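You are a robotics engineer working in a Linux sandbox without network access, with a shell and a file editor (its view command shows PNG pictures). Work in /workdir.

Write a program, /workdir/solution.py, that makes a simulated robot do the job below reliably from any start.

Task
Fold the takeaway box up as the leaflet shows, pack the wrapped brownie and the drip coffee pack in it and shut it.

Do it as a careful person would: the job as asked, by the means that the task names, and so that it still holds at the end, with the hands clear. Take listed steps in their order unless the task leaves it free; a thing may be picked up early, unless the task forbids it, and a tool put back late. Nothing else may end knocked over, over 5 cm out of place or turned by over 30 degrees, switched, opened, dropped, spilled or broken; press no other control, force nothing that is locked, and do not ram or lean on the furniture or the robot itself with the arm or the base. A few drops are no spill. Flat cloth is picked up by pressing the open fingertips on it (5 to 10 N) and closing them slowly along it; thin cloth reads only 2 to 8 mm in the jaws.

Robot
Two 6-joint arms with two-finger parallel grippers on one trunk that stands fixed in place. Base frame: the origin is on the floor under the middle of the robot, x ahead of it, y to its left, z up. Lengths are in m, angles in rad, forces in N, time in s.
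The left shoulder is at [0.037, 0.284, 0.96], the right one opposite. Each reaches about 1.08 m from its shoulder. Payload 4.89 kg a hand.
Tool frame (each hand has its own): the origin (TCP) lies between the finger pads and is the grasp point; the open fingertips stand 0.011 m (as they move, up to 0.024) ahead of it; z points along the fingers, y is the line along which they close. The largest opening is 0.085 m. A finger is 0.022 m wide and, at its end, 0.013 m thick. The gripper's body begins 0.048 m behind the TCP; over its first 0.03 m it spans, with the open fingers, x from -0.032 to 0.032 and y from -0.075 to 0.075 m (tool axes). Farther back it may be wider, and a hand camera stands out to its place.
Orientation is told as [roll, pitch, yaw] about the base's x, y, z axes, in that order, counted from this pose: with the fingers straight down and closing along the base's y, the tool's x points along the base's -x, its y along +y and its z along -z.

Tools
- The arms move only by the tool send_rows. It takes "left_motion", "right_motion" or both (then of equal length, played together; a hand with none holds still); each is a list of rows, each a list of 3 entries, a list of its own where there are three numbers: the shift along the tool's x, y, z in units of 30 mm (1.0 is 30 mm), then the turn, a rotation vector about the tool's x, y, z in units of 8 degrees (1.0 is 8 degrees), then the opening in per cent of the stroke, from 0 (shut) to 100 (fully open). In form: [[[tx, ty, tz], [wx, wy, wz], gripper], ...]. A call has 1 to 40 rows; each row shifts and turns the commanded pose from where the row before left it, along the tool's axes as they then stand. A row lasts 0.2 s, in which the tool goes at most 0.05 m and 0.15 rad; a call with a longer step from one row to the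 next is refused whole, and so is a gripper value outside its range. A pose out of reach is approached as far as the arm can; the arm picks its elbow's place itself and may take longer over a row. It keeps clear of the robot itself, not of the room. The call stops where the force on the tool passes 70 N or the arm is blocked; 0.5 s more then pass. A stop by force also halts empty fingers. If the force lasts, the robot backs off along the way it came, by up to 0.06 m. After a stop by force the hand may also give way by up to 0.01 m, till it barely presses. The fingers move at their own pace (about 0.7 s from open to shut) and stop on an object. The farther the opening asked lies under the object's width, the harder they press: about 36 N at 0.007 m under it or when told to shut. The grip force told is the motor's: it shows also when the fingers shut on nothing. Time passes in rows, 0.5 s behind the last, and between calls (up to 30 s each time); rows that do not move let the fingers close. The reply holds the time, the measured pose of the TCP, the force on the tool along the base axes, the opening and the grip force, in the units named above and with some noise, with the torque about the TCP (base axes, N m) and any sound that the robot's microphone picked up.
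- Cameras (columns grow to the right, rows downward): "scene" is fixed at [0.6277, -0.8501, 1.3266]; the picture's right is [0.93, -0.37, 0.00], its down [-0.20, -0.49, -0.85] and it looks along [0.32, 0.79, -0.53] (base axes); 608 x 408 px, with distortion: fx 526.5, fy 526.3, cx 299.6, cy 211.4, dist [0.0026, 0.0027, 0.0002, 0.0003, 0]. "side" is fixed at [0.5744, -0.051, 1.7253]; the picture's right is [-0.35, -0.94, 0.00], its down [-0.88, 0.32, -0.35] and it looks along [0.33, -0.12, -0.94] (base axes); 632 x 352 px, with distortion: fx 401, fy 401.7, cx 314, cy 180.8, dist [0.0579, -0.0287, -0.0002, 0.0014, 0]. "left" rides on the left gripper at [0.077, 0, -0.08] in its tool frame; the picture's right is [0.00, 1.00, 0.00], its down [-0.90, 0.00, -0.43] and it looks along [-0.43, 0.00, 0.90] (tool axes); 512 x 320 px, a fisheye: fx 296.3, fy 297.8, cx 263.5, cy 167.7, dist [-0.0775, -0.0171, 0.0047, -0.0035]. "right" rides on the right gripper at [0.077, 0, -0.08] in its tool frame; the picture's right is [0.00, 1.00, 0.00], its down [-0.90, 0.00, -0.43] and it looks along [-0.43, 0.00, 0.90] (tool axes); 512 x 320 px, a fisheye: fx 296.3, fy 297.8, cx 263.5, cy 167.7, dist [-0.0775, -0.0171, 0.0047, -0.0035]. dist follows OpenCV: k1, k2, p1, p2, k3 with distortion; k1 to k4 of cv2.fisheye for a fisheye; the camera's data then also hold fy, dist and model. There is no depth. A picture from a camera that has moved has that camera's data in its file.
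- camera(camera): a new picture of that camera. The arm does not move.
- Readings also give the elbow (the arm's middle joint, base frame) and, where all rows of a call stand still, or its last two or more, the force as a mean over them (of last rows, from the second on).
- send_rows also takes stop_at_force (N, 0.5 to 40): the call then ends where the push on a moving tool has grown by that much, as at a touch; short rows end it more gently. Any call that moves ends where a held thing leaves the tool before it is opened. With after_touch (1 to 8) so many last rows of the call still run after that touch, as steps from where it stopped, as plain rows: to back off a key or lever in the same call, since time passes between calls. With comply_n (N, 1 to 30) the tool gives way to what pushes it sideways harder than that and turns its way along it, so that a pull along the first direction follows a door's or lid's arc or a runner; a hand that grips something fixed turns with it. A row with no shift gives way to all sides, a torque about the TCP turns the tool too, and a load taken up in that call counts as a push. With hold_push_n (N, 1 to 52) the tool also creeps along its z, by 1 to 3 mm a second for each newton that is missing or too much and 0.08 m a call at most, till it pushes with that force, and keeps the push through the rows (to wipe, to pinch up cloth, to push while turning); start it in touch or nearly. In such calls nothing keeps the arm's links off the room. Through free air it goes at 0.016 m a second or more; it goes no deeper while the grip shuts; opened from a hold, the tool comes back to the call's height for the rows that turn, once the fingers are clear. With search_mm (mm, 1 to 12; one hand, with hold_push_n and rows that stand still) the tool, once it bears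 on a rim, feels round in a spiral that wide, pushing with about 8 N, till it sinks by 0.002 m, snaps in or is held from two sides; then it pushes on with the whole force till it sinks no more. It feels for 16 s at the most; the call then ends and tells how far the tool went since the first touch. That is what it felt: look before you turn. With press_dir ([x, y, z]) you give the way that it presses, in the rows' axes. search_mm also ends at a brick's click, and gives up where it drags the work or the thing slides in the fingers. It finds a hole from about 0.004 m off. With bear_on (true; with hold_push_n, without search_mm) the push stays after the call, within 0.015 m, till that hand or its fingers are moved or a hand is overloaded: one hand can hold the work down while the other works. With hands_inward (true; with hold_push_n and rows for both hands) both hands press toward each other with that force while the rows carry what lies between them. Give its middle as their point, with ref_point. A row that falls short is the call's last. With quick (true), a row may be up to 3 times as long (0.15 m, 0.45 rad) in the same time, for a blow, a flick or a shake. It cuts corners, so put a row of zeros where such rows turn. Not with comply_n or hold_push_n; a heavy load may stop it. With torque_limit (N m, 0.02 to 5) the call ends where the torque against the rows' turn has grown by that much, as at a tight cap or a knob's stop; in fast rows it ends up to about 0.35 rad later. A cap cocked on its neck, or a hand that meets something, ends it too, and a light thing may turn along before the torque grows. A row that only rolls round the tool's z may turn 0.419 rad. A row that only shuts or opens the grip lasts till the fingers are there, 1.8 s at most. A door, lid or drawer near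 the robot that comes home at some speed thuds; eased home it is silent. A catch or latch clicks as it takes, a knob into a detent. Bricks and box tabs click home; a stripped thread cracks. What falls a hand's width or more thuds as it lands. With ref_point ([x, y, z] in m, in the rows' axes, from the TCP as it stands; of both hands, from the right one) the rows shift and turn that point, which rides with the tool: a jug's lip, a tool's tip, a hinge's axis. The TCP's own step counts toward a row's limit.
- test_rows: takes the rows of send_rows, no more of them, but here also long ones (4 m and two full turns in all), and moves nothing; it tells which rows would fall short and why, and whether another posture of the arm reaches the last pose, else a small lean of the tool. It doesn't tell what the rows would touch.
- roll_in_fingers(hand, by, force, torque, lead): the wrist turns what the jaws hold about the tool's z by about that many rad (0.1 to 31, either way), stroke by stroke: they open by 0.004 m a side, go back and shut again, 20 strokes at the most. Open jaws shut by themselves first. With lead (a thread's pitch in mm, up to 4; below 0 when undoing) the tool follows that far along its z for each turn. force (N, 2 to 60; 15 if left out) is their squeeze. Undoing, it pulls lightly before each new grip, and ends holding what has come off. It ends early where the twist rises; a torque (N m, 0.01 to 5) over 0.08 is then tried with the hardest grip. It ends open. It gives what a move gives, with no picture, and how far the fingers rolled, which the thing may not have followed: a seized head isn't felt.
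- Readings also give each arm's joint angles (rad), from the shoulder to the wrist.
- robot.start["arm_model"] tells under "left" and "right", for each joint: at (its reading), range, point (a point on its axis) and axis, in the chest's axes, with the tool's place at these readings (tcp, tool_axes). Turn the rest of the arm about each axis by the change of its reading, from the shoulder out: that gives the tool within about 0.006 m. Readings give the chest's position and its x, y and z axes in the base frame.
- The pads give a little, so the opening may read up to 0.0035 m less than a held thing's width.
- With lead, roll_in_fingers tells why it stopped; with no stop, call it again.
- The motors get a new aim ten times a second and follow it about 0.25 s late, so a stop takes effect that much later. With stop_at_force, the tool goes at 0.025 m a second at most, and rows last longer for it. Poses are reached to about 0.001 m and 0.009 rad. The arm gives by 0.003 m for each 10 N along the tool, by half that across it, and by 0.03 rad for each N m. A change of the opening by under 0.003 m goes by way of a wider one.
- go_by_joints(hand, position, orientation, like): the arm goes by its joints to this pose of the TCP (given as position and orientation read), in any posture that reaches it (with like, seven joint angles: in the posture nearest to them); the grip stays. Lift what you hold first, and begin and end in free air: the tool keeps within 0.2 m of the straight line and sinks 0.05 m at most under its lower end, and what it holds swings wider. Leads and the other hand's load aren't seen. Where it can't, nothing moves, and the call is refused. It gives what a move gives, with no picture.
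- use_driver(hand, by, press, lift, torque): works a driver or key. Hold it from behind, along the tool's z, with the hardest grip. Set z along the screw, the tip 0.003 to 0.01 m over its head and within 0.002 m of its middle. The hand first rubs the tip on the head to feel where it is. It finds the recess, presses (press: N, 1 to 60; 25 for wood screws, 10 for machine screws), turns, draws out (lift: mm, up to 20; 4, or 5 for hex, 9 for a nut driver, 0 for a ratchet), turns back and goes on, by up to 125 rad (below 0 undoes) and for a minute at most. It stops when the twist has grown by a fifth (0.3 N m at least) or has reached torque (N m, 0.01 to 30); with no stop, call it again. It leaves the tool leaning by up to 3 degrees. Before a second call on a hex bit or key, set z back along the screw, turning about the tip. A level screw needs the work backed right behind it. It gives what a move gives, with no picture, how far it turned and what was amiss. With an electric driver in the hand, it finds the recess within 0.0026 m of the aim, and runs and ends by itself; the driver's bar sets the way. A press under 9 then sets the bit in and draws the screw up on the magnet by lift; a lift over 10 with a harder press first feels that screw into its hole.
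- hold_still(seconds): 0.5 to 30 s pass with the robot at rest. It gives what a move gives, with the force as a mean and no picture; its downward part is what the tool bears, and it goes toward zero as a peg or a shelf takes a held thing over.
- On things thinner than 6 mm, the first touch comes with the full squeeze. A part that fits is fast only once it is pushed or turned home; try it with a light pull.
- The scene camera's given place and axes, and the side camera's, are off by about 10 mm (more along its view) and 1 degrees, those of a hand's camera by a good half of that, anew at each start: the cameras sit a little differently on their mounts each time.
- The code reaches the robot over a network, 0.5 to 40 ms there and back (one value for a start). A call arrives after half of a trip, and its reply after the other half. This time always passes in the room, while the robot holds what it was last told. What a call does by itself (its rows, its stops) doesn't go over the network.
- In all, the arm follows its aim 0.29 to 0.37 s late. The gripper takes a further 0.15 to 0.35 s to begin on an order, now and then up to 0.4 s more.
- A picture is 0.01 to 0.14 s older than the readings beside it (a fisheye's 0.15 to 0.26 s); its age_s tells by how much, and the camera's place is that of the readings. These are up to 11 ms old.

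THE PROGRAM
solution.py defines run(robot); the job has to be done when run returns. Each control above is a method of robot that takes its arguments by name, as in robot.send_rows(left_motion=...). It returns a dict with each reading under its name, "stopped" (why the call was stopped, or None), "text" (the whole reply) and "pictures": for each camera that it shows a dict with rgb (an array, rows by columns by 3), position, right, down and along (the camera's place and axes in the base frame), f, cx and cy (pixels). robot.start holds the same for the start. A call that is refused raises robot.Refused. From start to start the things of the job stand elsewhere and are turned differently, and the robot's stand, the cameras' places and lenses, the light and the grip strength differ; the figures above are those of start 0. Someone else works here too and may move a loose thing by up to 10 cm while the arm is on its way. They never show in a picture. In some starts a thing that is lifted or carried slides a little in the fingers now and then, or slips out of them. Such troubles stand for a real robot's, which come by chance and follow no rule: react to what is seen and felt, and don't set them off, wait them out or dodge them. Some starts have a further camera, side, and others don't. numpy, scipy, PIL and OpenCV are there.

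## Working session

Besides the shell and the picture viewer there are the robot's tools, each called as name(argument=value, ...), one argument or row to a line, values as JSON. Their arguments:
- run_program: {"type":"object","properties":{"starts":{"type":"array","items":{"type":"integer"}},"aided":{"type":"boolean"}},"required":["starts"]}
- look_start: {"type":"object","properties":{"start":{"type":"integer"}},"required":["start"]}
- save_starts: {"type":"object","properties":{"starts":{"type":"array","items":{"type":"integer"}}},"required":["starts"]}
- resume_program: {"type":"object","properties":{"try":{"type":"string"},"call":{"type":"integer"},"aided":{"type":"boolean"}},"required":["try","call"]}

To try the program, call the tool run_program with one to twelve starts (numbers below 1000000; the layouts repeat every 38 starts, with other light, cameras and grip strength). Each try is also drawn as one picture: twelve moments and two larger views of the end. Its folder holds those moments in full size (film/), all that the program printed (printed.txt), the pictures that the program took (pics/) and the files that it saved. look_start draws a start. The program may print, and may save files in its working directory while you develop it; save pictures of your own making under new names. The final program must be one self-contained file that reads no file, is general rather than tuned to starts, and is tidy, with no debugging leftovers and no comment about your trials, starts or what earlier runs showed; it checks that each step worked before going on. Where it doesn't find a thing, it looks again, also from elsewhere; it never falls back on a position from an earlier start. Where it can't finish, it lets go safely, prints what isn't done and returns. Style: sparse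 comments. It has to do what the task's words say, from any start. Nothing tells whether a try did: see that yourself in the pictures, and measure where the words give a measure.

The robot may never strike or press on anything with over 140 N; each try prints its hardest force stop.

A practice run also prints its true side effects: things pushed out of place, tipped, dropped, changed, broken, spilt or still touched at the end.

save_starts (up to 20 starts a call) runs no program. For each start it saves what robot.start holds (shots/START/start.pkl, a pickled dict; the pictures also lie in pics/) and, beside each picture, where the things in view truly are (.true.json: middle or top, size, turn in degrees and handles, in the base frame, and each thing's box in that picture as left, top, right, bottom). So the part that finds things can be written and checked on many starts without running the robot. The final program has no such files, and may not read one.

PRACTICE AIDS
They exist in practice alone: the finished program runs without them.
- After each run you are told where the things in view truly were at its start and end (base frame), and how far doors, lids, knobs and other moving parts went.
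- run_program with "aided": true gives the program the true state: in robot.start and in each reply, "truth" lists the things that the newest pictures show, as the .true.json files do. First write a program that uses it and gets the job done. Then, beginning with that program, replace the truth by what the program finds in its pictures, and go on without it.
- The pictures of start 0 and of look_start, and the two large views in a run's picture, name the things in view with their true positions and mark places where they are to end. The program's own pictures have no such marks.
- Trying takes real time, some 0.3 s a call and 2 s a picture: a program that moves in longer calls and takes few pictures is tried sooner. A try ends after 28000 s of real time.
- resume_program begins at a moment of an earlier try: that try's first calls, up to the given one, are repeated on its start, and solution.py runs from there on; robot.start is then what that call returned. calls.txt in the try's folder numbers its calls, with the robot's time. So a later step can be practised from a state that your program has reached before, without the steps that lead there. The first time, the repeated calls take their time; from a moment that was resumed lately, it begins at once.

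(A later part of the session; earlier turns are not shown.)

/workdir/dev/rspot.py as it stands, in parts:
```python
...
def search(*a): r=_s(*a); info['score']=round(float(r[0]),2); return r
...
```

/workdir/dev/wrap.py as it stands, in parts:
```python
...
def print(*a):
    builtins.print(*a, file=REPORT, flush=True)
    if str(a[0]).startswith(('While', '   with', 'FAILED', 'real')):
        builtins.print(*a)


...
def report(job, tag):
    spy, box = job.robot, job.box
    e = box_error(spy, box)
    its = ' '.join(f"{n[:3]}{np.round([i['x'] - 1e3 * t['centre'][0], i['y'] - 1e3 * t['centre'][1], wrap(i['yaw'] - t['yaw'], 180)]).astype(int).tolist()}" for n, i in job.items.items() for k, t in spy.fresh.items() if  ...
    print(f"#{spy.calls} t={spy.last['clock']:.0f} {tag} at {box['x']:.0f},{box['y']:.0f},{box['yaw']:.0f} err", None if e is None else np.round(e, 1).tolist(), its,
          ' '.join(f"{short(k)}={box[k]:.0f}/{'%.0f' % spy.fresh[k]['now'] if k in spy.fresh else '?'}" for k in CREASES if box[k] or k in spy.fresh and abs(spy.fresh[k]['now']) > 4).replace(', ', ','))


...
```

```bash
cd /workdir && python3 - <<'E'
import re,glob
for r in sorted(glob.glob('runs/082*')+glob.glob('runs/078*')):
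    L=[l for l in open(r+'/log.txt') if re.search(r' (\S*<)?tuck_flap:',l)]
    if not L: continue
    out=[]
    for l in L[2:10]:
        m=re.search(r' r\*? p=\[(\S*)\] h=(\S*) g=\S* F=\[(\S*)\]',l); f=re.search(r'front=(\d+)',l)
        out.append((m.group(1).split(',')[0],m.group(2),m.group(3),f.group(1) if f else '?'))
    R=open(r+'/report.txt').read(); yaws=[]
    for sec in R[R.index('== 17'):].split('\n== '):
        yaws.append('/'.join(f"{float(a)-float(b):.1f}" for a,b in re.findall(r'at \d+,-?\d+,(-?\d+) err \[\S* \S* \S* (\S*)\]',sec)))
    print(r[5:],'push',out[0][2],'bear',*out[1][1:],'| lift',*out[5][1:],'| off',out[6][3],'yaw',yaws)
E
```

```text
078_start11 push -1,1,0 bear 57.9 -3,-1,14 90 | lift 59.5 1,-1,0 91 | off 91 yaw ['4.5/2.5', '3.9', '3.9/3.4']
078_start14 push -2,1,1 bear 58.2 -5,-1,14 90 | lift 59.3 1,0,1 91 | off 90 yaw ['4.4/2.6', '4.3', '4.2/1.5']
078_start18 push -2,1,1 bear 57.8 -4,0,14 91 | lift 59.4 0,-1,3 91 | off 88 yaw ['-1.0/-0.9', '0.0', '0.0/-1.2']
078_start20 push -2,0,1 bear 57.8 -4,-2,15 88 | lift 59.3 -1,0,3 89 | off 86 yaw ['4.1/4.4', '4.9', '4.9/4.2']
078_start23 push -2,-1,1 bear 57.9 -4,0,14 91 | lift 59.5 -1,0,2 91 | off 91 yaw ['3.9/4.2', '5.4', '5.5/4.1']
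078_start3 push -2,-2,1 bear 57.8 -4,-1,14 91 | lift 59.3 0,0,1 91 | off 91 yaw ['4.3/3.6', '3.7', '3.8/2.7']
078_start39 push -2,0,1 bear 58.0 -4,2,15 90 | lift 59.6 1,0,1 90 | off 90 yaw ['18.9/19.2', '18.6', '18.6/18.5']
078_start42 push -3,1,1 bear 58.1 -5,0,15 91 | lift 59.7 0,-1,0 91 | off 91 yaw ['24.6/24.9', '26.4', '25.3/24.9']
078_start5 push -3,1,0 bear 58.0 -5,0,15 91 | lift 59.5 0,0,0 91 | off 91 yaw ['-1.8/-1.5', '-0.6', '-1.5/-1.6']
078_start6 push -1,-1,1 bear 57.7 -4,0,15 91 | lift 59.5 0,1,1 91 | off 90 yaw ['4.1/4.3', '3.8', '3.8/4.4']
082_start24 push -2,1,0 bear 58.0 -3,0,13 89 | lift 59.7 0,1,1 89 | off 89 yaw ['4.4/3.7', '5.3', '5.2/4.4']
082_start26 push -4,-3,0 bear 41.9 -3,-1,1 91 | lift 33.6 -2,-1,-1 91 | off 91 yaw ['3.2/4.6', '25.5/25.3/25.1/25.7', '25.7/25.0']
082_start27 push -3,2,1 bear 57.8 -5,1,15 90 | lift 59.4 1,0,3 91 | off 86 yaw ['3.4/2.5', '3.7', '3.6/3.2']
082_start28 push -2,0,1 bear 58.0 -4,-1,15 90 | lift 59.4 2,0,3 90 | off 84 yaw ['2.8/3.0', '4.6', '5.5/4.4']
082_start29 push -2,0,1 bear 57.7 -3,0,14 90 | lift 59.4 0,1,0 90 | off 90 yaw ['4.5/4.5', '4.7', '3.7/4.1']
082_start31 push -2,0,0 bear 58.0 -2,0,14 90 | lift 59.1 1,1,2 91 | off 87 yaw ['-2.2/-3.0', '-1.7', '-2.0/-2.6']
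082_start32 push -1,-1,1 bear 57.8 -5,0,16 91 | lift 59.2 2,-1,3 91 | off 90 yaw ['3.7/4.2', '3.7', '3.8/4.3']
082_start33 push -1,1,1 bear 58.2 -3,-1,15 91 | lift 59.2 3,-1,2 91 | off 88 yaw ['-0.7/-1.7', '-1.5', '-1.4/-1.2']
082_start34 push -2,0,2 bear 57.8 -4,0,15 91 | lift 59.2 0,0,2 91 | off 91 yaw ['2.6/2.8', '4.1', '4.1/2.6']
082_start35 push -1,1,0 bear 57.8 -3,0,15 91 | lift 59.3 0,0,1 91 | off 91 yaw ['4.2/2.5', '3.8', '4.1/3.2']
082_start36 push -2,-1,1 bear 58.1 -4,-2,14 88 | lift 59.5 0,0,1 89 | off 88 yaw ['-14.1/-13.8', '-13.2', '-13.2/-12.9']
082_start37 push -3,-1,1 bear 57.9 -4,-2,14 90 | lift 59.4 0,0,1 91 | off 89 yaw ['3.2/3.2', '4.4', '3.5/3.5']
```

```bash
cd /workdir && ls src dev | head -80 && wc -l src/*.py && cat mk.sh && cat src/f_steps.py
```

```text
dev:
S.py
chk.py
cmplook.py
cmpspot.py
col.py
col2.py
dry.py
e1.py
e10.py
e11.py
e12.py
e13.py
e14.py
e15.py
e16.py
e17.py
e18.py
e19.py
e2.py
e20.py
e21.py
e22.py
e23.py
e24.py
e25.py
e3.py
e4.py
e5.py
e6.py
e7.py
e8.py
e9.py
foot.py
g_run_old.py
job.py
land.py
lib0.py
lib1.py
low.py
mock.py
model.py
packs_old.py
plan.py
rspot.py
scan.py
scan2.py
scan3.py
scan4.py
scan5.py
scan6.py
scan7.py
scan8.pkl
scan8.py
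spotlib.py
src_069b
src_070
src_078
t1.py
t2.py
tlook.py
tspot.py
vlook.py
vspot.py
wrap.py
x1.py
x2.py
x3.py
x4.py
x5.py
x6.py
x7.py

src:
a_base.py
b_vision.py
c_arms.py
d_poses.py
e_job.py
f_steps.py
  108 src/a_base.py
  223 src/b_vision.py
  191 src/c_arms.py
  166 src/d_poses.py
  234 src/e_job.py
  239 src/f_steps.py
  135 src/g_packs.py
  132 src/h_station.py
   98 src/i_run.py
 1526 total
#!/bin/bash
# mk.sh LAST [run step]
cd /workdir
(cat src/*.py dev/wrap.py; echo; echo "LAST = ${1:-99}"; if [ -n "$2" ]; then echo "RESUME = $(cat runs/$2*/state_$(printf %02d $3).txt)"; else echo "RESUME = None"; fi) > solution.py
python3 -m py_compile solution.py
[ -n "$2" ] && echo $(basename runs/$2*) $(cut -c1-20 runs/$2*/state_$(printf %02d $3).txt)
exit 0
def lift_edge(arms, s, edge, inward, force, angles):
    """Lifts a flat panel by the friction of a fingertip's side pressed against its cut edge."""
    def go(a, press, step):
        arms.go(s, edge(a, press).shift(z=-0.8), step=step)
        return -arms.force(s) @ inward

    start = edge(0, -9).shift(z=6)
    arms.go(s, start.shift(z=110), start.shift(z=30))
    for _ in range(4):
        arms.arrive(s, start.shift(z=15), start)
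        press, push = -1.5, go(0, -6, 5)
        while push < force - 1.5 and press < 14:
            press += 2.5
            push = go(0, press, 3)
        for a in (3, 8, 14, 20):
            press += np.clip((force - push) / 3, -1.5, 1.5)
            push = go(a, press, 8)
            if push < 2.5:
                break
        else:
            arms.go(s, *[edge(a, np.interp(a, (20, 60), (press, 3))) for a in angles], step=8)
            return
        arms.go(s, edge(a, -14))
    raise Failed('a panel could not be lifted')


def lift_lid(job, s):
    arms = job.arms
    if job.box['back'] + job.box['lid'] > 45:
        return

    def edge(a, press):
        return wing_edge(s, 0, a, press)

    def under(back, lid, press=0):
        return wing_edge(s, back, lid, press, 35, 12, 95)

    lift_edge(arms, s, edge, -U, 12, range(25, 51, 5))
    arms.go(s, edge(40, 4), edge(30, 4), edge(25, 4).shift(u=14), under(0, 20, -12))
    arms.go(s, under(0, 20, 4), step=4)
    arms.go(s, *[under(*k, 3) for k in ((3, 28), (10, 35), (20, 42), (30, 48), (40, 53), (50, 58), (65, 65))], step=8)
    arms.go(s, under(50, 55), under(35, 40), under(30, 30).shift(15, -40, 15), under(30, 30).shift(15, -70, 60))


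def raise_back(job, s):
    arms = job.arms
    back, slope = job.box['back'], job.box['back'] + job.box['lid']
    ready = lid_pinch(back, slope, 85, 0)
    arms.arrive(s, ready.shift(-20, -130, 20), ready.shift(v=-90))
    arms.go(s, ready, step=15)
    job.pinch(s, 1.5, 6, 'the lid')
    arms.go(s, *[lid_pinch(*k) for k in ((40, 70), (60, 80), (90, 88), (105, 85), (120, 80), (138, 75), (148, 72)) if k[0] > back], step=10)
    arms.go(s, *[lid_pinch(back, 72) for back in (156, 162, 168)], step=5)
    arms.dwell()
    arms.go(s, *[lid_pinch(*k) for k in ((150, 68), (135, 66), (120, 62), (100, 58), (75, 48))], step=10)
    free = lid_pinch(75, 48, 70, 0)
    arms.go(s, free, wait=3)
    arms.go(s, free.shift(-10, -90, 10), free.shift(-30, -130, 50))


def raise_front(job, s):
    arms = job.arms
    arms.go(s, front_edge(0).shift(-10, -90, 120))
    if job.box['front'] < 35:
        lift_edge(arms, s, front_edge, U, 11, (25, 33, 40))
        arms.go(s, front_edge(30, 4), front_edge(20, 4).shift(u=-12), front_edge(15, -10, 20, 7))
        arms.go(s, *[front_edge(*k, 7) for k in ((15, 3, 20), (22, 3, 28), (30, 2, 36), (38, 2, 45))], step=5)
    else:
        arms.go(s, front_face(s, 35).shift(-20, 0, 60), front_face(s, 35).shift(u=-20))
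    arms.go(s, *[front_face(s, a) for a in range(45, 151, 15)], step=10)
    arms.go(s, front_face(s, 160), front_face(s, 170), step=5)
    arms.dwell()
    arms.go(s, *[front_face(s, a) for a in (160, 140, 120, 100, 80, 70)], step=10)
    # The wall is left leaning outward, so that its ears will swing clear of the floor.
    arms.go(s, *[between_walls(s, *k) for k in ((-80, 75), (-12, 75), (-12, 47), (-46, 47), (-20, 50), (-20, 90))], step=12)


def fold_ear(job, k, s):
    arms = job.arms

    def face(a):
        return ear_face(k, s, a, np.interp(a, (100, 160), (90, 87)))

    start = face(-50).shift(u=9 * k)
    arms.go(s, start.shift(v=60 * s, z=60), start.shift(v=50 * s, z=35), start.shift(v=35 * s, z=6))
    arms.go(s, start)
    for part in ((-50, -38, -25, -12, 0), (15, 30, 45, 60), (75, 88), (105,)):
        arms.go(s, *map(face, part), step=8)
    if not arms.go(s, *map(face, (120, 135, 150, 154)), step=5, stop_at_force=10):
        raise Failed('an ear jammed')
    arms.dwell()
    arms.go(s, *map(face, (135, 110, 90, 75)), face(75).shift(v=55 * s, z=30), step=12)


def fold_ears(job, s):
    for k in (-1, 1):
        fold_ear(job, k, s)


def square_walls(job, s):
    """Tips the front and back walls inward till their ears meet the floor, then eases them upright."""
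    def under(back, lid, press=0):
        return wing_edge(s, back, lid, press, 35, 16)

    arms, start = job.arms, front_face(s, 60, 25)
    arms.go(s, start.shift(-10, 110 * s, 60), start.shift(-10, 110 * s, 30), start.shift(u=-10), start, front_face(s, 74, 25))
    arms.go(s, front_face(s, 84, 25), front_face(s, 97, 25), step=3, stop_at_force=4)
    arms.go(s, front_face(s, 75, 25), step=6)
    arms.go(s, start.shift(-10, 110 * s, 60), under(78, -45, -20).shift(v=70 * s), under(78, -45, -20))
    arms.go(s, under(78, -45), under(92, -45), under(92, -25), step=6)
    arms.go(s, under(88, -45, -10), under(88, -45, -15).shift(v=70 * s), step=12)
    arms.arrive(s, between_walls(s, 0, 100).shift(v=110 * s), between_walls(s, 0, 80), between_walls(s, 0, 54))
    for u in (24, 32.5, -24, -31):
        arms.go(s, between_walls(s, u, 54), step=6)
    arms.go(s, between_walls(s, 0, 54), between_walls(s, 0, 90))


def raise_side(job, s):
    arms = job.arms
    if job.box['outer', s] + job.box['inner', s] < 25:
        lift_edge(arms, s, lambda a, press: side_edge(s, a, press), -s * V, 12, (25, 33, 40, 48, 54))
        arms.go(s, side_edge(s, 40, 1), side_edge(s, 25, -4))
    else:
        arms.go(s, side_flat(s, 0, 16).shift(v=10 * s, z=130))
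    arms.go(s, side_flat(s, 0, 16).shift(v=10 * s))
    arms.go(s, *[side_flat(s, *k) for k in ((0, 16), (2, 22), (8, 28), (18, 34), (30, 40), (48, 42), (60, 42), (75, 40), (92, 38))], step=8)
    arms.dwell()
    arms.go(s, side_flat(s, 70, 30), side_flat(s, 50, 20), side_flat(s, 45, 15).shift(v=25 * s), side_flat(s, 45, 15).shift(v=45 * s, z=60))


def lock_side(job, s):
    arms = job.arms
    clicks = job.locks.setdefault(s, arms.clicks)
    start = side_face(s, 40, 0, 10, 8, 66, 0)
    arms.go(s, start.shift(v=70 * s, z=70), start.shift(v=70 * s, z=45), start.shift(v=30 * s, z=-5))

    def roll(*stages):
        arms.go(s, *[side_face(s, *k) for k in stages], step=6)

    roll((40, 0, 15, 8, 66, 0), (52, 0, 20, 8, 66, 0), (62, 0, 20, 8, 60, 0))
    roll((72, 0, 20, 8, 52, 0), (82, 0, 20, 8, 44, 0), (88, 1, 22, 8, 38, 0))
    roll((88, 1, 22, 8, 38, 48), (88, 1, 22, 8, 38, 48))
    roll((90, 35, 28, 8, 36, 48), (90, 65, 30, 9, 30, 48))
    roll((90, 95, 32, 10, 20, 48), (90, 108, 36, 11, 16, 48))
    arms.dwell(5)
    roll((90, 88, 48, 20, 16, 48), (90, 80, 58, 32, 14, 48))
    for k in ((38, 25, 7), (28, 16, 2), (20, 11, 0)):
        arms.go(s, side_pinch(s, *k), step=5, wait=3)
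    arms.go(s, side_pinch(s, 0, 11, 0), step=5)
    arms.grip(s, 0)
    for _ in range(4):
        if arms.gap(s) > 11.5:
            arms.go(s, side_pinch(s, 0, 12, 7).shift(v=2 * s), side_pinch(s, 0, 13, 7).shift(v=2 * s), step=2, wait=2)
        if arms.gap(s) > 11.5:
            arms.go(s, side_pinch(s, 0, 11, 0), step=2, wait=2)
    job.pinch(s, 7.5, 14, 'the doubled side wall')
    while arms.clicks == clicks and arms.force(s)[2] < 50 and arms.pose(s).height() > 4:
        arms.go(s, arms.aim(s).shift(z=-4), step=2)
    arms.go(s, arms.pose(s).opened(0), step=5)
    arms.grip(s, 30, 3)
    arms.go(s, arms.aim(s).shift(z=75))
    if arms.clicks == clicks:
        raise Failed('the side wall did not click home')


def fold_flap(job, s):
    arms = job.arms
    ready = flap_pinch(s, job.box['back'] + job.box['lid'], job.box['flap'], 70)
    arms.go(s, ready.shift(-30, 110 * s, 20), ready.shift(v=60 * s))
    arms.go(s, ready, step=12)
    job.pinch(s, 1.5, 6, 'the flap')
    arms.go(s, *[flap_pinch(s, 47, a) for a in range(10, 101, 10) if a > job.box['flap']], step=10)
    arms.dwell(5)
    arms.go(s, flap_pinch(s, 47, 85), flap_pinch(s, 47, 70), flap_pinch(s, 42, 55))
    arms.grip(s, 45, 3)
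    arms.go(s, arms.aim(s).shift(v=75 * s))


def fold_wing(job, s):
    arms = job.arms
    if job.box['wing', s] < 35:
        ready = wing_pinch(s, job.box['back'] + job.box['lid'], max(job.box['wing', s], WING_LEAD), 55)
        arms.go(s, ready.shift(-30, 100 * s, 20), ready.shift(v=55 * s))
        arms.go(s, ready, step=12)
        job.pinch(s, 1.5, 6, 'the wing')
        arms.go(s, *[wing_pinch(s, 44, a) for a in range(20, 91, 10)], step=10)
        arms.dwell(4)
        arms.go(s, *[wing_pinch(s, 44, a) for a in (78, 64, 51)])
        arms.grip(s, 36, 3)
        arms.go(s, arms.aim(s).back(45), wing_pinch(s, 44, 30, 45).back(50).shift(v=15 * s))
    arms.go(s, wing_face(s, 44, 28).back(30))
    arms.go(s, *[wing_face(s, 44, a) for a in (33, 48, 62, 75, 90, 105, 120)], step=8)
    arms.go(s, *[wing_face(s, 44, a, None) for a in (135, 147, 160)], step=5, wait=3)
    arms.dwell()
    arms.go(s, wing_face(s, 34, 160, None), step=5)
    arms.go(s, wing_face(s, 40, 135), wing_face(s, 42, 110), wing_face(s, 42, 80), wing_face(s, 42, 80).back(50), step=8)


def swing_lid(job, s):
    arms, start = job.arms, lid_back(s, 34).shift(u=12)
    arms.go(s, start.shift(-40, 150 * s, 60), start.shift(v=110 * s, z=20), start)
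    arms.go(s, *[lid_back(s, a) for a in (40, 52, 65, 78, 91, 105, 120, 135, 150, 160, 168)], step=10)
    arms.dwell()
    arms.go(s, lid_back(s, 150), lid_back(s, 130), lid_back(s, 120).shift(z=25), step=10)


def tuck_flap(job, s):
    arms, slope = job.arms, job.box['back'] + job.box['lid']
    u, _, z = LID_HINGE + LID * way(slope) + FLAP * way(slope + job.box['flap'])
    start = flap_tip(s, u - 14, z - 15, 24)
    arms.arrive(s, start.shift(-25, 80 * s, 60), start.shift(-20, 0, 40), start)
    arms.go(s, *[flap_tip(s, u + a * (-38 - u), z - 15 + b * (79 - z), tilt)
                 for a, b, tilt in ((0, 0, 24), (0.27, 0.48, 20), (0.62, 0.83, 12), (1, 1, 2))], step=5)
    arms.bear(s, 15)
    arms.lift(-s)
    arms.go(-s, lid_top(-s, 10, 125).shift(v=-55 * s), lid_top(-s, 10, 125))
    arms.go(-s, *[lid_top(-s, *k) for k in ((10, 100), (8, 90), (6, 82), (4, 76))], step=4)
    arms.lift(s, 8)
    arms.go(s, arms.aim(s).shift(-25, 0, 4), arms.aim(s).shift(-25, 90 * s, 50))
    arms.go(-s, *[lid_top(-s, *k) for k in ((0, 70), (-3, 66), (-6, 63), (-8, 60), (-8, 58))], step=4)
    arms.dwell()
    arms.lift(-s, 25)
    arms.go(-s, hold_rim(-s).pose.shift(v=-30 * s, z=42))


def square_box(job, s):
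    arms = job.arms
    arms.go(s, back_face(s, 70).shift(v=60 * s, z=70), back_face(s, 70).shift(z=30), back_face(s, 70))
    for u in (54, 49, 46, 44.5, 43):
        arms.go(s, back_face(s, u), step=4)
        if arms.force(s)[0] > 4.5:
            break
    arms.dwell(4)
    arms.go(s, back_face(s, 62), step=5)
    arms.go(s, back_face(s, 62).shift(z=60))
    arms.lift(-s)
    job.park(-s)
```

```bash
cd /workdir && cat src/a_base.py src/c_arms.py src/i_run.py dev/wrap.py
```

```text
"""Folds the takeaway box, packs the coffee and the brownie and shuts the lid.

Lengths are in mm and angles in degrees. The box's frame has its origin on the board under the
middle of the floor, u toward the lid, v to the left and z up. A side s is +1 (left) or -1 (right).
"""
import re
from contextlib import suppress
from copy import copy
from itertools import product
from typing import NamedTuple

import cv2
import numpy as np
from scipy.spatial.transform import Rotation

LEFT, RIGHT = 1, -1
HAND = {LEFT: 'left', RIGHT: 'right'}
U, V, Z = np.eye(3)
UPRIGHT = np.diag([-1.0, 1.0, -1.0])
SHOULDER = np.array([60.0, 420.0, 960.0])
TRUNK_FRONT, ARM_CONTACT = 290, 105
TABLE_WIDTH, PACK_HEIGHT = 800, 17
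LEAFLET_DEPTH, SHELF_DEPTH, SHELF_HEIGHT = 450, 350, 490  # from the table's near edge


class Failed(Exception):
    pass


def vec(*values):
    return np.array(values, float)


def unit(v):
    return v / np.linalg.norm(v, axis=-1, keepdims=True)


def sin(a):
    return np.sin(np.radians(a))


def cos(a):
    return np.cos(np.radians(a))


def way(a):
    return vec(cos(a), 0, sin(a))


def heading(a):
    return vec(cos(a), sin(a), 0)


def wrap(a, period=360):
    return (a + period / 2) % period - period / 2


def turn(axis, a):
    return Rotation.from_rotvec(axis * np.radians(a)).as_matrix()


def frame(z, y):
    z = unit(z)
    y = unit(y - z * (y @ z))
    return np.column_stack([np.cross(y, z), y, z])


def lean(ahead=0, left=0, spin=0):
    """Fingers down, the hand's body leaning toward +u and +v."""
    return turn(V, ahead) @ turn(U, -left) @ turn(Z, spin) @ UPRIGHT


def tip_length(gap):
    return np.interp(gap, (0, 20.6, 42.9, 64, 85), (23.9, 24.0, 22.0, 17.9, 10.9))


class Pose(NamedTuple):
    p: np.ndarray
    R: np.ndarray
    gap: float = 0

    def shift(self, u=0, v=0, z=0):
        return self._replace(p=self.p + (u, v, z))

    def back(self, distance):
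        return self._replace(p=self.p - distance * self.R[:, 2])

    def opened(self, gap):
        return self._replace(gap=gap)

    def height(self):
        half, tip = self.gap / 2, tip_length(self.gap)
        corners = np.abs(self.R[2, :2]) @ vec((11, 9), (half + 6.35, half + 13))
        return self.p[2] + (self.R[2, 2] * vec(tip, tip - 4) - corners).min()

    def at_height(self, z):
        return self.shift(z=z - self.height())

    def toward(self, other, share):
        step = Rotation.from_matrix(self.R.T @ other.R).as_rotvec()
        return Pose(self.p + share * (other.p - self.p), self.R @ Rotation.from_rotvec(share * step).as_matrix(), other.gap)


def tip_at(point, R, gap=0, x=0, y=0, up=0):
    """The pose that brings the finger's point (x, y, up from its tip) to this point."""
    return Pose(vec(*point) - R @ vec(x, y, tip_length(gap) - up), R, gap)


class Arms:
    """Moves the hands through poses given in the box's frame."""

    def __init__(self, robot):
        self.robot, self.last = robot, robot.start
        self.origin, self.axes = np.zeros(3), np.eye(3)
        self.aims = {s: self.measured(s) for s in HAND}
        self.samples = {s: 0 for s in HAND}
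        self.bearing = {s: False for s in HAND}
        self.carrying, self.clicks = None, 0

    def measured(self, s):
        R = Rotation.from_euler('xyz', self.last[HAND[s] + '_orientation']).as_matrix() @ UPRIGHT
        return Pose(1000 * vec(*self.last[HAND[s] + '_position']), R, self.gap(s))

    def local(self, pose):
        return Pose(self.axes.T @ (pose.p - self.origin), self.axes.T @ pose.R, pose.gap)

    def world(self, pose):
        return Pose(self.origin + self.axes @ pose.p, self.axes @ pose.R, pose.gap)

    def aim(self, s):
        return self.local(self.aims[s])

    def pose(self, s):
        return self.local(self.measured(s))

    def gap(self, s):
        return 1000 * self.last[HAND[s] + '_opening']

    def gripping(self, s):
        return 1 < self.gap(s) < 82 and self.last[HAND[s] + '_grasp_force'] > 0.45

    def force(self, s):
        return self.axes.T @ vec(*self.last[HAND[s] + '_wrist_force'])

    def anchor(self, s):
        self.aims[s] = self.measured(s).opened(self.aims[s].gap)
        self.samples[s] = 0

    def sample(self, paths, step):
        now, samples = {s: self.aims[s] for s in paths}, []
        for i in range(max(map(len, paths.values()))):
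            goals = {s: self.world(path[min(i, len(path) - 1)]) for s, path in paths.items()}
            size = max(max(np.linalg.norm(goals[s].p - now[s].p) / step,
                           Rotation.from_matrix(now[s].R.T @ goals[s].R).magnitude() / 0.13) for s in paths)
            count = max(1, int(np.ceil(size - 1e-6)))
            samples += [{s: now[s].toward(goals[s], (j + 1) / count) for s in paths} for j in range(count)]
            now = goals
        return samples

    def rows(self, s, samples):
        poses = [self.aims[s]] + [sample[s] for sample in samples]
        return [[(a.R.T @ (b.p - a.p) / 30).tolist(),
                 (Rotation.from_matrix(a.R.T @ b.R).as_rotvec() / np.radians(8)).tolist(),
                 float(np.clip(b.gap / 0.85, 0, 100))] for a, b in zip(poses, poses[1:])]

    def check_spacing(self, samples):
        tracks = {s: [self.aims[s]] + [sample.get(s, self.aims[s]) for sample in samples] for s in HAND}
        distances = spacing(*[(s, vec(*[pose.p for pose in track]), vec(*[pose.R[:, 2] for pose in track])) for s, track in tracks.items()])
        if distances.min() < min(ARM_CONTACT, distances[0] - 5):
            raise Failed('the arms would meet')

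    def loaded(self, s):
        """A light grip is read several times before it counts as empty."""
        for _ in range(4):
            if self.gripping(s):
                return True
            self.dwell(0.5)
        return False

    def check_load(self):
        if self.carrying and not self.loaded(self.carrying):
            self.carrying = None
            raise Failed('the load slipped out of the fingers')

    def move(self, paths, step=35, wait=0, **options):
        """Returns False if the motion ended early at a touch."""
        samples = self.sample(paths, step)
        self.check_spacing(samples)
        samples += samples[-1:] * wait
        while samples:
            part, samples = samples[:40], samples[40:]
            self.last = self.robot.send_rows(**{HAND[s] + '_motion': self.rows(s, part) for s in paths}, **options)
            stopped, short = self.last['stopped'], 'short by' in self.last['text']
            self.clicks += 'click' in self.last['text']
            for s in paths:
                self.aims[s] = part[-1][s]
                if stopped or short or 'hold_push_n' in options:
                    self.anchor(s)
                elif np.linalg.norm(self.force(s)) < 2.2:
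                    # Rows are relative, so free readings are averaged into the aim to cancel its offset.
                    self.samples[s] = min(self.samples[s] + 1, 3)
                    self.aims[s] = self.aims[s].toward(self.measured(s).opened(self.aims[s].gap), 1 / self.samples[s])
            self.check_load()
            if stopped and 'held thing' in stopped:
                rest = part[int(re.search(r'row (\d+)', stopped).group(1)) - 1:] + samples
                samples = self.sample({s: [self.local(sample[s]) for sample in rest] for s in paths}, step + 1)
            elif stopped and 'stop_at_force' in options:
                return False
            elif stopped:
                raise Failed('a hand was stopped: ' + stopped)
            elif short and max(np.linalg.norm(self.aims[s].p - part[-1][s].p) for s in paths) > 15:
                raise Failed('a pose is out of reach')
        return True

    def go(self, s, *path, **options):
        return self.move({s: path}, **options)

    def arrive(self, s, *path, **options):
        self.go(s, *path, **options)
        self.go(s, path[-1])

    def grip(self, s, gap, wait=4):
        self.go(s, self.aim(s).opened(gap), wait=wait)
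        return self.gap(s)

    def touch(self, s, z, force=3):
        return not self.go(s, self.aim(s).at_height(z), step=3, stop_at_force=force)

    def push(self, s, path, force, **options):
        return self.go(s, *path, hold_push_n=force, press_dir=(-path[0].R[2]).tolist(), **options)

    def bear(self, s, force, wait=7):
        self.push(s, [self.aim(s)], force, wait=wait, bear_on=True)
        self.bearing[s] = True

    def relax(self, s, force):
        for _ in range(3):
            sideways = self.force(s)[:2]
            if np.linalg.norm(sideways) < 3:
                break
            self.push(s, [self.aim(s).shift(*sideways / 2.8)], force, wait=2, bear_on=True)

    def lift(self, s, z=32):
        self.go(s, self.aim(s).shift(z=z), step=10, wait=1)
        self.anchor(s)
        self.samples[s], self.bearing[s] = 1, False

    def let_go(self, s):
        if self.gripping(s):
            self.go(s, self.aim(s).shift(z=0.5))
            self.anchor(s)
            if self.carrying == s:
                self.touch(s, 3)
                self.carrying = None
            self.grip(s, min(self.gap(s) + (21 if self.gap(s) < 30 else 10), 85), 3)
        elif self.bearing[s]:
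            self.lift(s, 20)
        self.go(s, self.aim(s).back(75))
        self.bearing[s] = False

    def dwell(self, seconds=8):
        self.last = self.robot.hold_still(seconds=seconds)
        self.clicks += 'click' in self.last['text']


def skeleton(s, points, tool):
    """For TCPs and tool directions: the arm's bends from shoulder to hand, its stretch and the sine of the wrist's bend."""
    base = SHOULDER * (1, s, 1)
    wrist = points - 242 * tool - base
    bearing = np.arctan2(wrist[..., 1], wrist[..., 0]) + s * np.arcsin(133 / np.maximum(np.hypot(wrist[..., 0], wrist[..., 1]), 133))
    side = np.stack([-np.sin(bearing), np.cos(bearing), 0 * bearing], axis=-1)
    link, offset = np.cross(tool, side), -133 * s * side
    end = wrist - 99.7 * unit(link) - offset
    span = np.linalg.norm(end, axis=-1, keepdims=True)
    along = (span ** 2 + 425 ** 2 - 392 ** 2) / (2 * span)
    elbow = unit(end) * along + np.cross(unit(end), side) * np.sqrt(np.maximum(425 ** 2 - along ** 2, 0))
    return base + vec(offset, elbow + 1.3 * offset, elbow, end, end + offset, wrist, wrist + 120 * tool, wrist - 50 * tool), span[..., 0], np.linalg.norm(link, axis=-1)


def strain(s, points, tool, table):
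    """Grows from 0 as the arm comes near its limits, the trunk, the board, the leaflet or the wall shelf."""
    (bends, span, bend), (axes, origin) = skeleton(s, points, tool), placing(table)
    depth, across, height = np.moveaxis((vec(*np.linspace(bends[2], bends[3], 7), 1.4 * bends[4] - 0.4 * bends[5], bends[5]) - origin) @ axes, -1, 0)
    excesses = ((span - 770) / 30, (0.4 - bend) / 0.15, (TRUNK_FRONT - bends[5:7, ..., 0].min(0)) / 25,
                (np.min([PACK_HEIGHT - height, depth, TABLE_WIDTH / 2 - np.abs(across)], axis=0).max(0) + 58) / 10,
                (depth[-1] - LEAFLET_DEPTH + 90) / 20, (np.minimum(depth - SHELF_DEPTH, height - SHELF_HEIGHT).max(0) + 90) / 20)
    return sum(np.maximum(excess, 0) ** 2 for excess in excesses)


def spacing(*arms):
    """The distance between the middle lines of two arms, each given as for skeleton."""
    one, other = [np.concatenate(np.linspace(bends[:-1], bends[1:], 7, dtype=np.float32)) for bends, _, _ in (skeleton(*arm) for arm in arms)]
    return np.min([np.linalg.norm(other - point, axis=-1).min(0) for point in one], axis=0)


def crowding(*arms):
    return (np.maximum(ARM_CONTACT + 35 - spacing(*arms), 0) / 15) ** 2


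class Step(NamedTuple):
    """s is the working hand, folds maps creases to their angle and tolerance afterwards,
    hold is what the other hand does meanwhile, and poses are those that are hardest to reach."""
    words: str
    action: object
    s: int
    folds: dict = {}
    hold: Hold = None
    poses: tuple = ()


def both(*key, angle, tolerance):
    return {(*key, s): (angle, tolerance) for s in HAND}


def ear_step(s):
    starts = [ear_face(k, s, -50).shift(9 * k, v * s, z) for k in (1, -1) for v, z in ((60, 60), (35, 0))]
    ends = [ear_face(k, s, 154) for k in (1, -1)]
    return Step(f'fold the {HAND[s]} ears', fold_ears, s, {('ear', k, s): (90, 25) for k in (1, -1)} | {'front': (85, 16)}, hold_side(-s), starts + ends)


def side_steps(s, hold):
    return (Step(f'raise the {HAND[s]} side', raise_side, s, {('outer', s): (50, 18), ('top', s): (5, 40), ('inner', s): (20, 40)},
                 hold, (side_flat(s, 92, 38), side_edge(s, 0).shift(z=120))),
            Step(f'lock the {HAND[s]} side', lock_side, s, {('outer', s): (90, 10), ('top', s): (82, None), ('inner', s): (98, None)},
                 hold, (*[side_face(s, 40, 0, 10, 8, 66, 0).shift(0, v * s, z) for v, z in ((70, 70), (30, -5))], side_pinch(s, 28, 16, 2))))


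def wing_step(s):
    return Step(f'fold the {HAND[s]} wing', fold_wing, s, {'lid': (-52, 25), ('wing', s): (95, 15)},
                hold_wall(-s), (wing_face(s, 44, 28).back(30), wing_face(s, 34, 160, None), wing_pinch(s, 44, 90),
                                wing_pinch(s, 35, WING_LEAD), wing_pinch(s, 44, WING_LEAD).shift(-30, 100 * s, 20)))


def free_tray(job, s):
    station(job, CLOSING)
    job.clear_hands()


FOLDING = (
    Step('lift the lid', lift_lid, RIGHT, {'back': (22, 20), 'lid': (40, 18)},
         HOLD_FRONT, (wing_edge(RIGHT, 0, 0, -9).shift(z=30), wing_edge(RIGHT, 30, 30, 0, 35).shift(15, -70, 60))),
    Step('raise the back wall', raise_back, RIGHT, {'back': (80, 18), 'lid': (-40, 25)} | both('ear', 1, angle=-40, tolerance=None),
         HOLD_FRONT, (lid_pinch(20, 60).shift(-20, -130, 20), lid_pinch(75, 48), lid_pinch(75, 48).shift(-10, -90, 10))),
    Step('raise the front wall', raise_front, RIGHT, {'front': (85, 18)} | both('ear', -1, angle=-40, tolerance=None),
         HOLD_REAR, (front_edge(0).shift(z=30), front_edge(40), between_walls(RIGHT, -12, 75))),
    ear_step(LEFT), ear_step(RIGHT),
    Step('square the walls', square_walls, RIGHT, {'front': (90, 10), 'back': (90, 10)}, hold_side(LEFT),
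         (*[wing_edge(RIGHT, 78, -45, -20, 35, 16).shift(v=v) for v in (0, -70)],
          front_face(RIGHT, 60, 25).shift(u=-10), front_face(RIGHT, 60, 25).shift(-10, -110, 60), between_walls(RIGHT, 0, 80))),
    *side_steps(RIGHT, hold_side(LEFT)), *side_steps(LEFT, hold_wall(RIGHT)),
    Step('fold the flap', fold_flap, LEFT, {'lid': (-50, 25), 'flap': (56, None)}, hold_wall(RIGHT),
         (flap_pinch(LEFT, 45, 0), flap_pinch(LEFT, 47, 0).shift(v=60))),
    wing_step(LEFT), wing_step(RIGHT))
PACKING = (
    Step('set the tray ready', free_tray, RIGHT),
    Step('pack the coffee', lambda job, s: pack(job, 'coffee'), RIGHT),
    Step('pack the brownie', lambda job, s: pack(job, 'brownie'), LEFT))
CLOSING = (
    Step('swing the lid over', swing_lid, RIGHT, {'back': (88, 12), 'lid': (45, 25), 'flap': (56, 25)}, hold_rim(LEFT),
         [lid_back(RIGHT, 34).shift(12, v, 20) for v in (0, -110)]),
    Step('tuck the flap in', tuck_flap, RIGHT, {'back': (86, 10), 'lid': (94, 12), 'flap': (85, 15)} | both('wing', angle=93, tolerance=15),
         hold_rim(LEFT), (flap_tip(RIGHT, -50, 90, 24),)),
    Step('square the box', square_box, RIGHT, {'back': (90, 5), 'lid': (90, 10), 'flap': (88, 15)},
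         hold_rim(LEFT), (back_face(RIGHT, 70).shift(z=50),)))
STEPS = (Step('find the blank', lambda job, s: job.survey(), RIGHT), *FOLDING, *PACKING, *CLOSING)


def do_step(job, index, again):
    step = STEPS[index]
    if again and job.box:
        job.look(step.s, {key: job.box[key] for key in step.folds})
    if step.hold:
        prepare(job, [later for later in STEPS[index:] if later.hold])
    step.action(job, step.s)
    if step.folds:
        job.confirm(step.s, step.folds)


def attempt(job, index):
    for count in range(4):
        try:
            do_step(job, index, count > 0)
            return True
        except (Failed, job.robot.Refused) as trouble:
            print(f'While trying to {STEPS[index].words}: {trouble}')
            job.withdraw()
    return False


def run(robot):
    job = Job(robot)
    for index in range(len(STEPS)):
        if not attempt(job, index):
            print('Not done: ' + ', '.join(step.words for step in STEPS[index:]))
            return
    job.withdraw()
    print('The box is folded, packed and shut.')


# ---- development wrapper ----
import pickle, time, traceback
NAMES = {'front wall': 'front', 'back wall': 'back', 'lid': 'lid', 'tuck flap': 'flap'}
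for _s, _n in HAND.items():
    NAMES.update({f'{_n} front ear': ('ear', -1, _s), f'{_n} back ear': ('ear', 1, _s), f'{_n} outer wall': ('outer', _s), f'{_n} wall top': ('top', _s), f'{_n} inner wall': ('inner', _s), f'{_n} lid wing': ('wing', _s)})


import builtins
REPORT = open('report.txt', 'w')


def print(*a):
    builtins.print(*a, file=REPORT, flush=True)
    if str(a[0]).startswith(('While', '   with', 'FAILED', 'real')):
        builtins.print(*a)


def short(k):
    return k if isinstance(k, str) else (k[0][0] + ('F' if k[1] < 0 else 'B') * (len(k) == 3) + 'RL'[k[-1] > 0])


class Spy:
    def __init__(self, robot, calls):
        self.r, self.start, self.calls, self.truth, self.fresh, self.last, self.log = robot, robot.start, calls, {}, {}, robot.start, open('log.txt', 'w')
        self.job, self.shots = None, []
        self.note(robot.start)

    def note(self, rep):
        self.fresh = {}
        for t in rep.get('truth') or []:
            n = t['name'].replace('takeaway box ', '')
            self.fresh[NAMES.get(n, n)] = t
        self.truth.update(self.fresh)

    def __getattr__(self, name):
        if name == 'Refused':
            return self.r.Refused

        def call(**kw):
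            rep = getattr(self.r, name)(**kw)
            self.calls += 1
            self.note(rep)
            if name == 'camera':
                self.shots.append((self.calls, kw['camera'], rep['pictures'][kw['camera']], {s: tuple(self.job.arms.measured(s)) for s in HAND}))
                return rep
            self.last = rep
            a = self.job.arms; keep = a.last; a.last = rep
            ex = [l for l in rep['text'].split('\n') if 'heard' in l or 'short by' in l]
            import sys
            f = sys._getframe(1); where = []
            while f:
                if f.f_code.co_name not in ('move', 'go', 'arrive', 'call', 'run', '<module>', '<lambda>') and f.f_globals is globals(): where.append(f'{f.f_code.co_name}:{f.f_lineno}')
                f = f.f_back
            self.log.write(f"{self.calls} t={rep['clock']:.0f} {'<'.join(where[:3])} " + ' '.join(
                f"{HAND[s][0]}{'*' * (HAND[s] + '_motion' in kw)} p={np.round(a.pose(s).p).astype(int).tolist()} h={a.pose(s).height():.1f} g={a.gap(s):.1f}/{rep[HAND[s] + '_grasp_force']:.1f} F={np.round(a.force(s)).astype(int).tolist()}".replace(', ', ',') for s in HAND)
                + ' ' + ','.join(f"{short(k)}={t['now']:.0f}" for k, t in self.fresh.items() if abs(t.get('now', 0)) > 1) + f" {rep['stopped'] or ''} {' '.join(ex)[:150]}\n")
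            self.log.flush()
            a.last = keep
            return rep
        return call


def box_error(spy, box):
    t = spy.truth.get('takeaway box')
    if not t:
        return None
    d = turn(Z, box['yaw']).T @ (placing(box)[1] - 1000 * vec(*t['centre']) + 1.5 * Z)
    return vec(d[0], d[1], box['z'] + spy.job.level - 748, wrap(box['yaw'] - t['yaw'] - 90))


def report(job, tag):
    spy, box = job.robot, job.box
    e = box_error(spy, box)
    its = ' '.join(f"{n[:3]}{np.round([i['x'] - 1e3 * t['centre'][0], i['y'] - 1e3 * t['centre'][1], wrap(i['yaw'] - t['yaw'], 180)]).astype(int).tolist()}" for n, i in job.items.items() for k, t in spy.fresh.items() if isinstance(k, str) and n in k)
    print(f"#{spy.calls} t={spy.last['clock']:.0f} {tag} at {box['x']:.0f},{box['y']:.0f},{box['yaw']:.0f} err", None if e is None else np.round(e, 1).tolist(), its,
          ' '.join(f"{short(k)}={box[k]:.0f}/{'%.0f' % spy.fresh[k]['now'] if k in spy.fresh else '?'}" for k in CREASES if box[k] or k in spy.fresh and abs(spy.fresh[k]['now']) > 4).replace(', ', ','))


class DevJob(Job):
    def fit_box(self, pictures, box, doubtful):
        r = super().fit_box(pictures, box, doubtful)
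        spy = self.robot
        shots = [(n, c, {k: v for k, v in d.items() if k != 'rgb'}, h) for n, c, d, h in spy.shots[-len(pictures):]]
        pickle.dump(dict(shots=shots, mounts=self.mounts, guess=box, doubtful=doubtful, fit=r, truth=spy.truth, fresh=list(spy.fresh), table=self.table, items=self.items), open(f'look_{spy.calls:04d}.pkl', 'wb'))
        self.share = max(self.share, r[0]) if getattr(self, 'share_at', None) == spy.calls else r[0]
        self.share_at = spy.calls
        return r

    def look(self, s, *a, **k):
        r = super().look(s, *a, **k)
        report(self, f'look {self.share:.2f}')
        return r

    def spot(self, name, pictures, centre, radius):
        spy = self.robot
        shots = [(n, c, {k: v for k, v in d.items() if k != 'rgb'}, h) for n, c, d, h in spy.shots[-len(pictures):]]
        r = super().spot(name, pictures, centre, radius)
        pickle.dump(dict(shots=shots, mounts=self.mounts, box=self.box, name=name, centre=centre, radius=radius, ok=r, item=self.items.get(name), truth=spy.truth, fresh=list(spy.fresh)), open(f'spot_{spy.calls:04d}_{name}.pkl', 'wb'))
        import sys
        if sys._getframe(1).f_code.co_name != 'look':
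            t = [t for k, t in spy.truth.items() if isinstance(k, str) and name in k]
            i = self.items.get(name)
            print(f'#{spy.calls} spot {name} by {sys._getframe(1).f_code.co_name}: {r}', np.round([i['x'] - 1e3 * t[0]['centre'][0], i['y'] - 1e3 * t[0]['centre'][1], wrap(i['yaw'] - t[0]['yaw'], 180)]).astype(int).tolist() if t and i else '')
        return r

    def withdraw(self):
        import sys
        err = sys.exc_info()[1]
        print('   withdraw at call', self.robot.calls, [f'{f.name}:{f.lineno}' for f in traceback.extract_tb(err.__traceback__)][2:] if err else '')
        self.robot.camera(camera='scene')
        self.fails = getattr(self, 'fails', 0) + 1
        if self.fails > 5:
            raise RuntimeError('too many')
        super().withdraw()

    def survey(self):
        try:
            super().survey()
        finally:
            pickle.dump(dict(shots=[(n, c, {k: v for k, v in d.items() if k != 'rgb'}, h) for n, c, d, h in self.robot.shots], truth=self.robot.truth), open('survey.pkl', 'wb'))
        report(self, 'survey')
        print('table', {k: round(float(v)) for k, v in self.table.items()}, 'mounts', np.round(list(self.mounts.values()), 1).tolist(), list(self.items))


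def traced(f):
    def g(job, *a):
        print(f'#{job.robot.calls} {f.__name__}', np.round(a[0][[0, -1]]).astype(int).tolist() if f.__name__ == 'carry' else a[:2])
        return f(job, *a)
    return g


carry, shove = traced(carry), traced(shove)


def plain(x):
    if isinstance(x, Pose):
        return ('Pose', x.p.tolist(), x.R.tolist(), float(x.gap))
    if isinstance(x, tuple):
        return tuple(map(plain, x))
    if isinstance(x, dict):
        return {k: plain(v) for k, v in x.items()}
    return round(float(x), 3) if isinstance(x, (float, np.floating, np.integer)) else x


def run(robot):
    spy = Spy(robot, RESUME['calls'] if RESUME else 0)
    job = spy.job = DevJob(spy)
    t0 = time.time()
    if RESUME:
        job.__dict__.update(RESUME['job'])
        job.settle(job.box)
        job.arms.bearing = RESUME['bearing']
        for s in HAND:
            job.arms.aims[s] = job.arms.aims[s].opened(RESUME['gaps'][s])
    if 'experiment' in globals():
        return experiment(job, spy)
    try:
        for i in range(RESUME['step'] if RESUME else 0, min(LAST + 1, len(STEPS))):
            what = STEPS[i].words
            state = dict(calls=spy.calls, step=i, job={k: plain(v) for k, v in job.__dict__.items() if k not in ('robot', 'arms', 'share', 'share_at')}, bearing=job.arms.bearing, gaps={s: float(job.arms.aims[s].gap) for s in HAND})
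            open(f'state_{i:02d}.txt', 'w').write(repr(state))
            print(f'== {i} {what} (call {spy.calls})')
            if not attempt(job, i):
                raise Failed('gave up')
        state = dict(calls=spy.calls, step=i + 1, job={k: plain(v) for k, v in job.__dict__.items() if k not in ('robot', 'arms', 'share', 'share_at')}, bearing=job.arms.bearing, gaps={s: float(job.arms.aims[s].gap) for s in HAND})
        open(f'state_{i + 1:02d}.txt', 'w').write(repr(state))
    except Exception as err:
        print('FAILED at call', spy.calls, repr(err)[:300], [f'{f.name}:{f.lineno}' for f in traceback.extract_tb(err.__traceback__)][1:])
        spy.camera(camera='scene')
    print('real', round(time.time() - t0), 'sim', spy.last['clock'])
```

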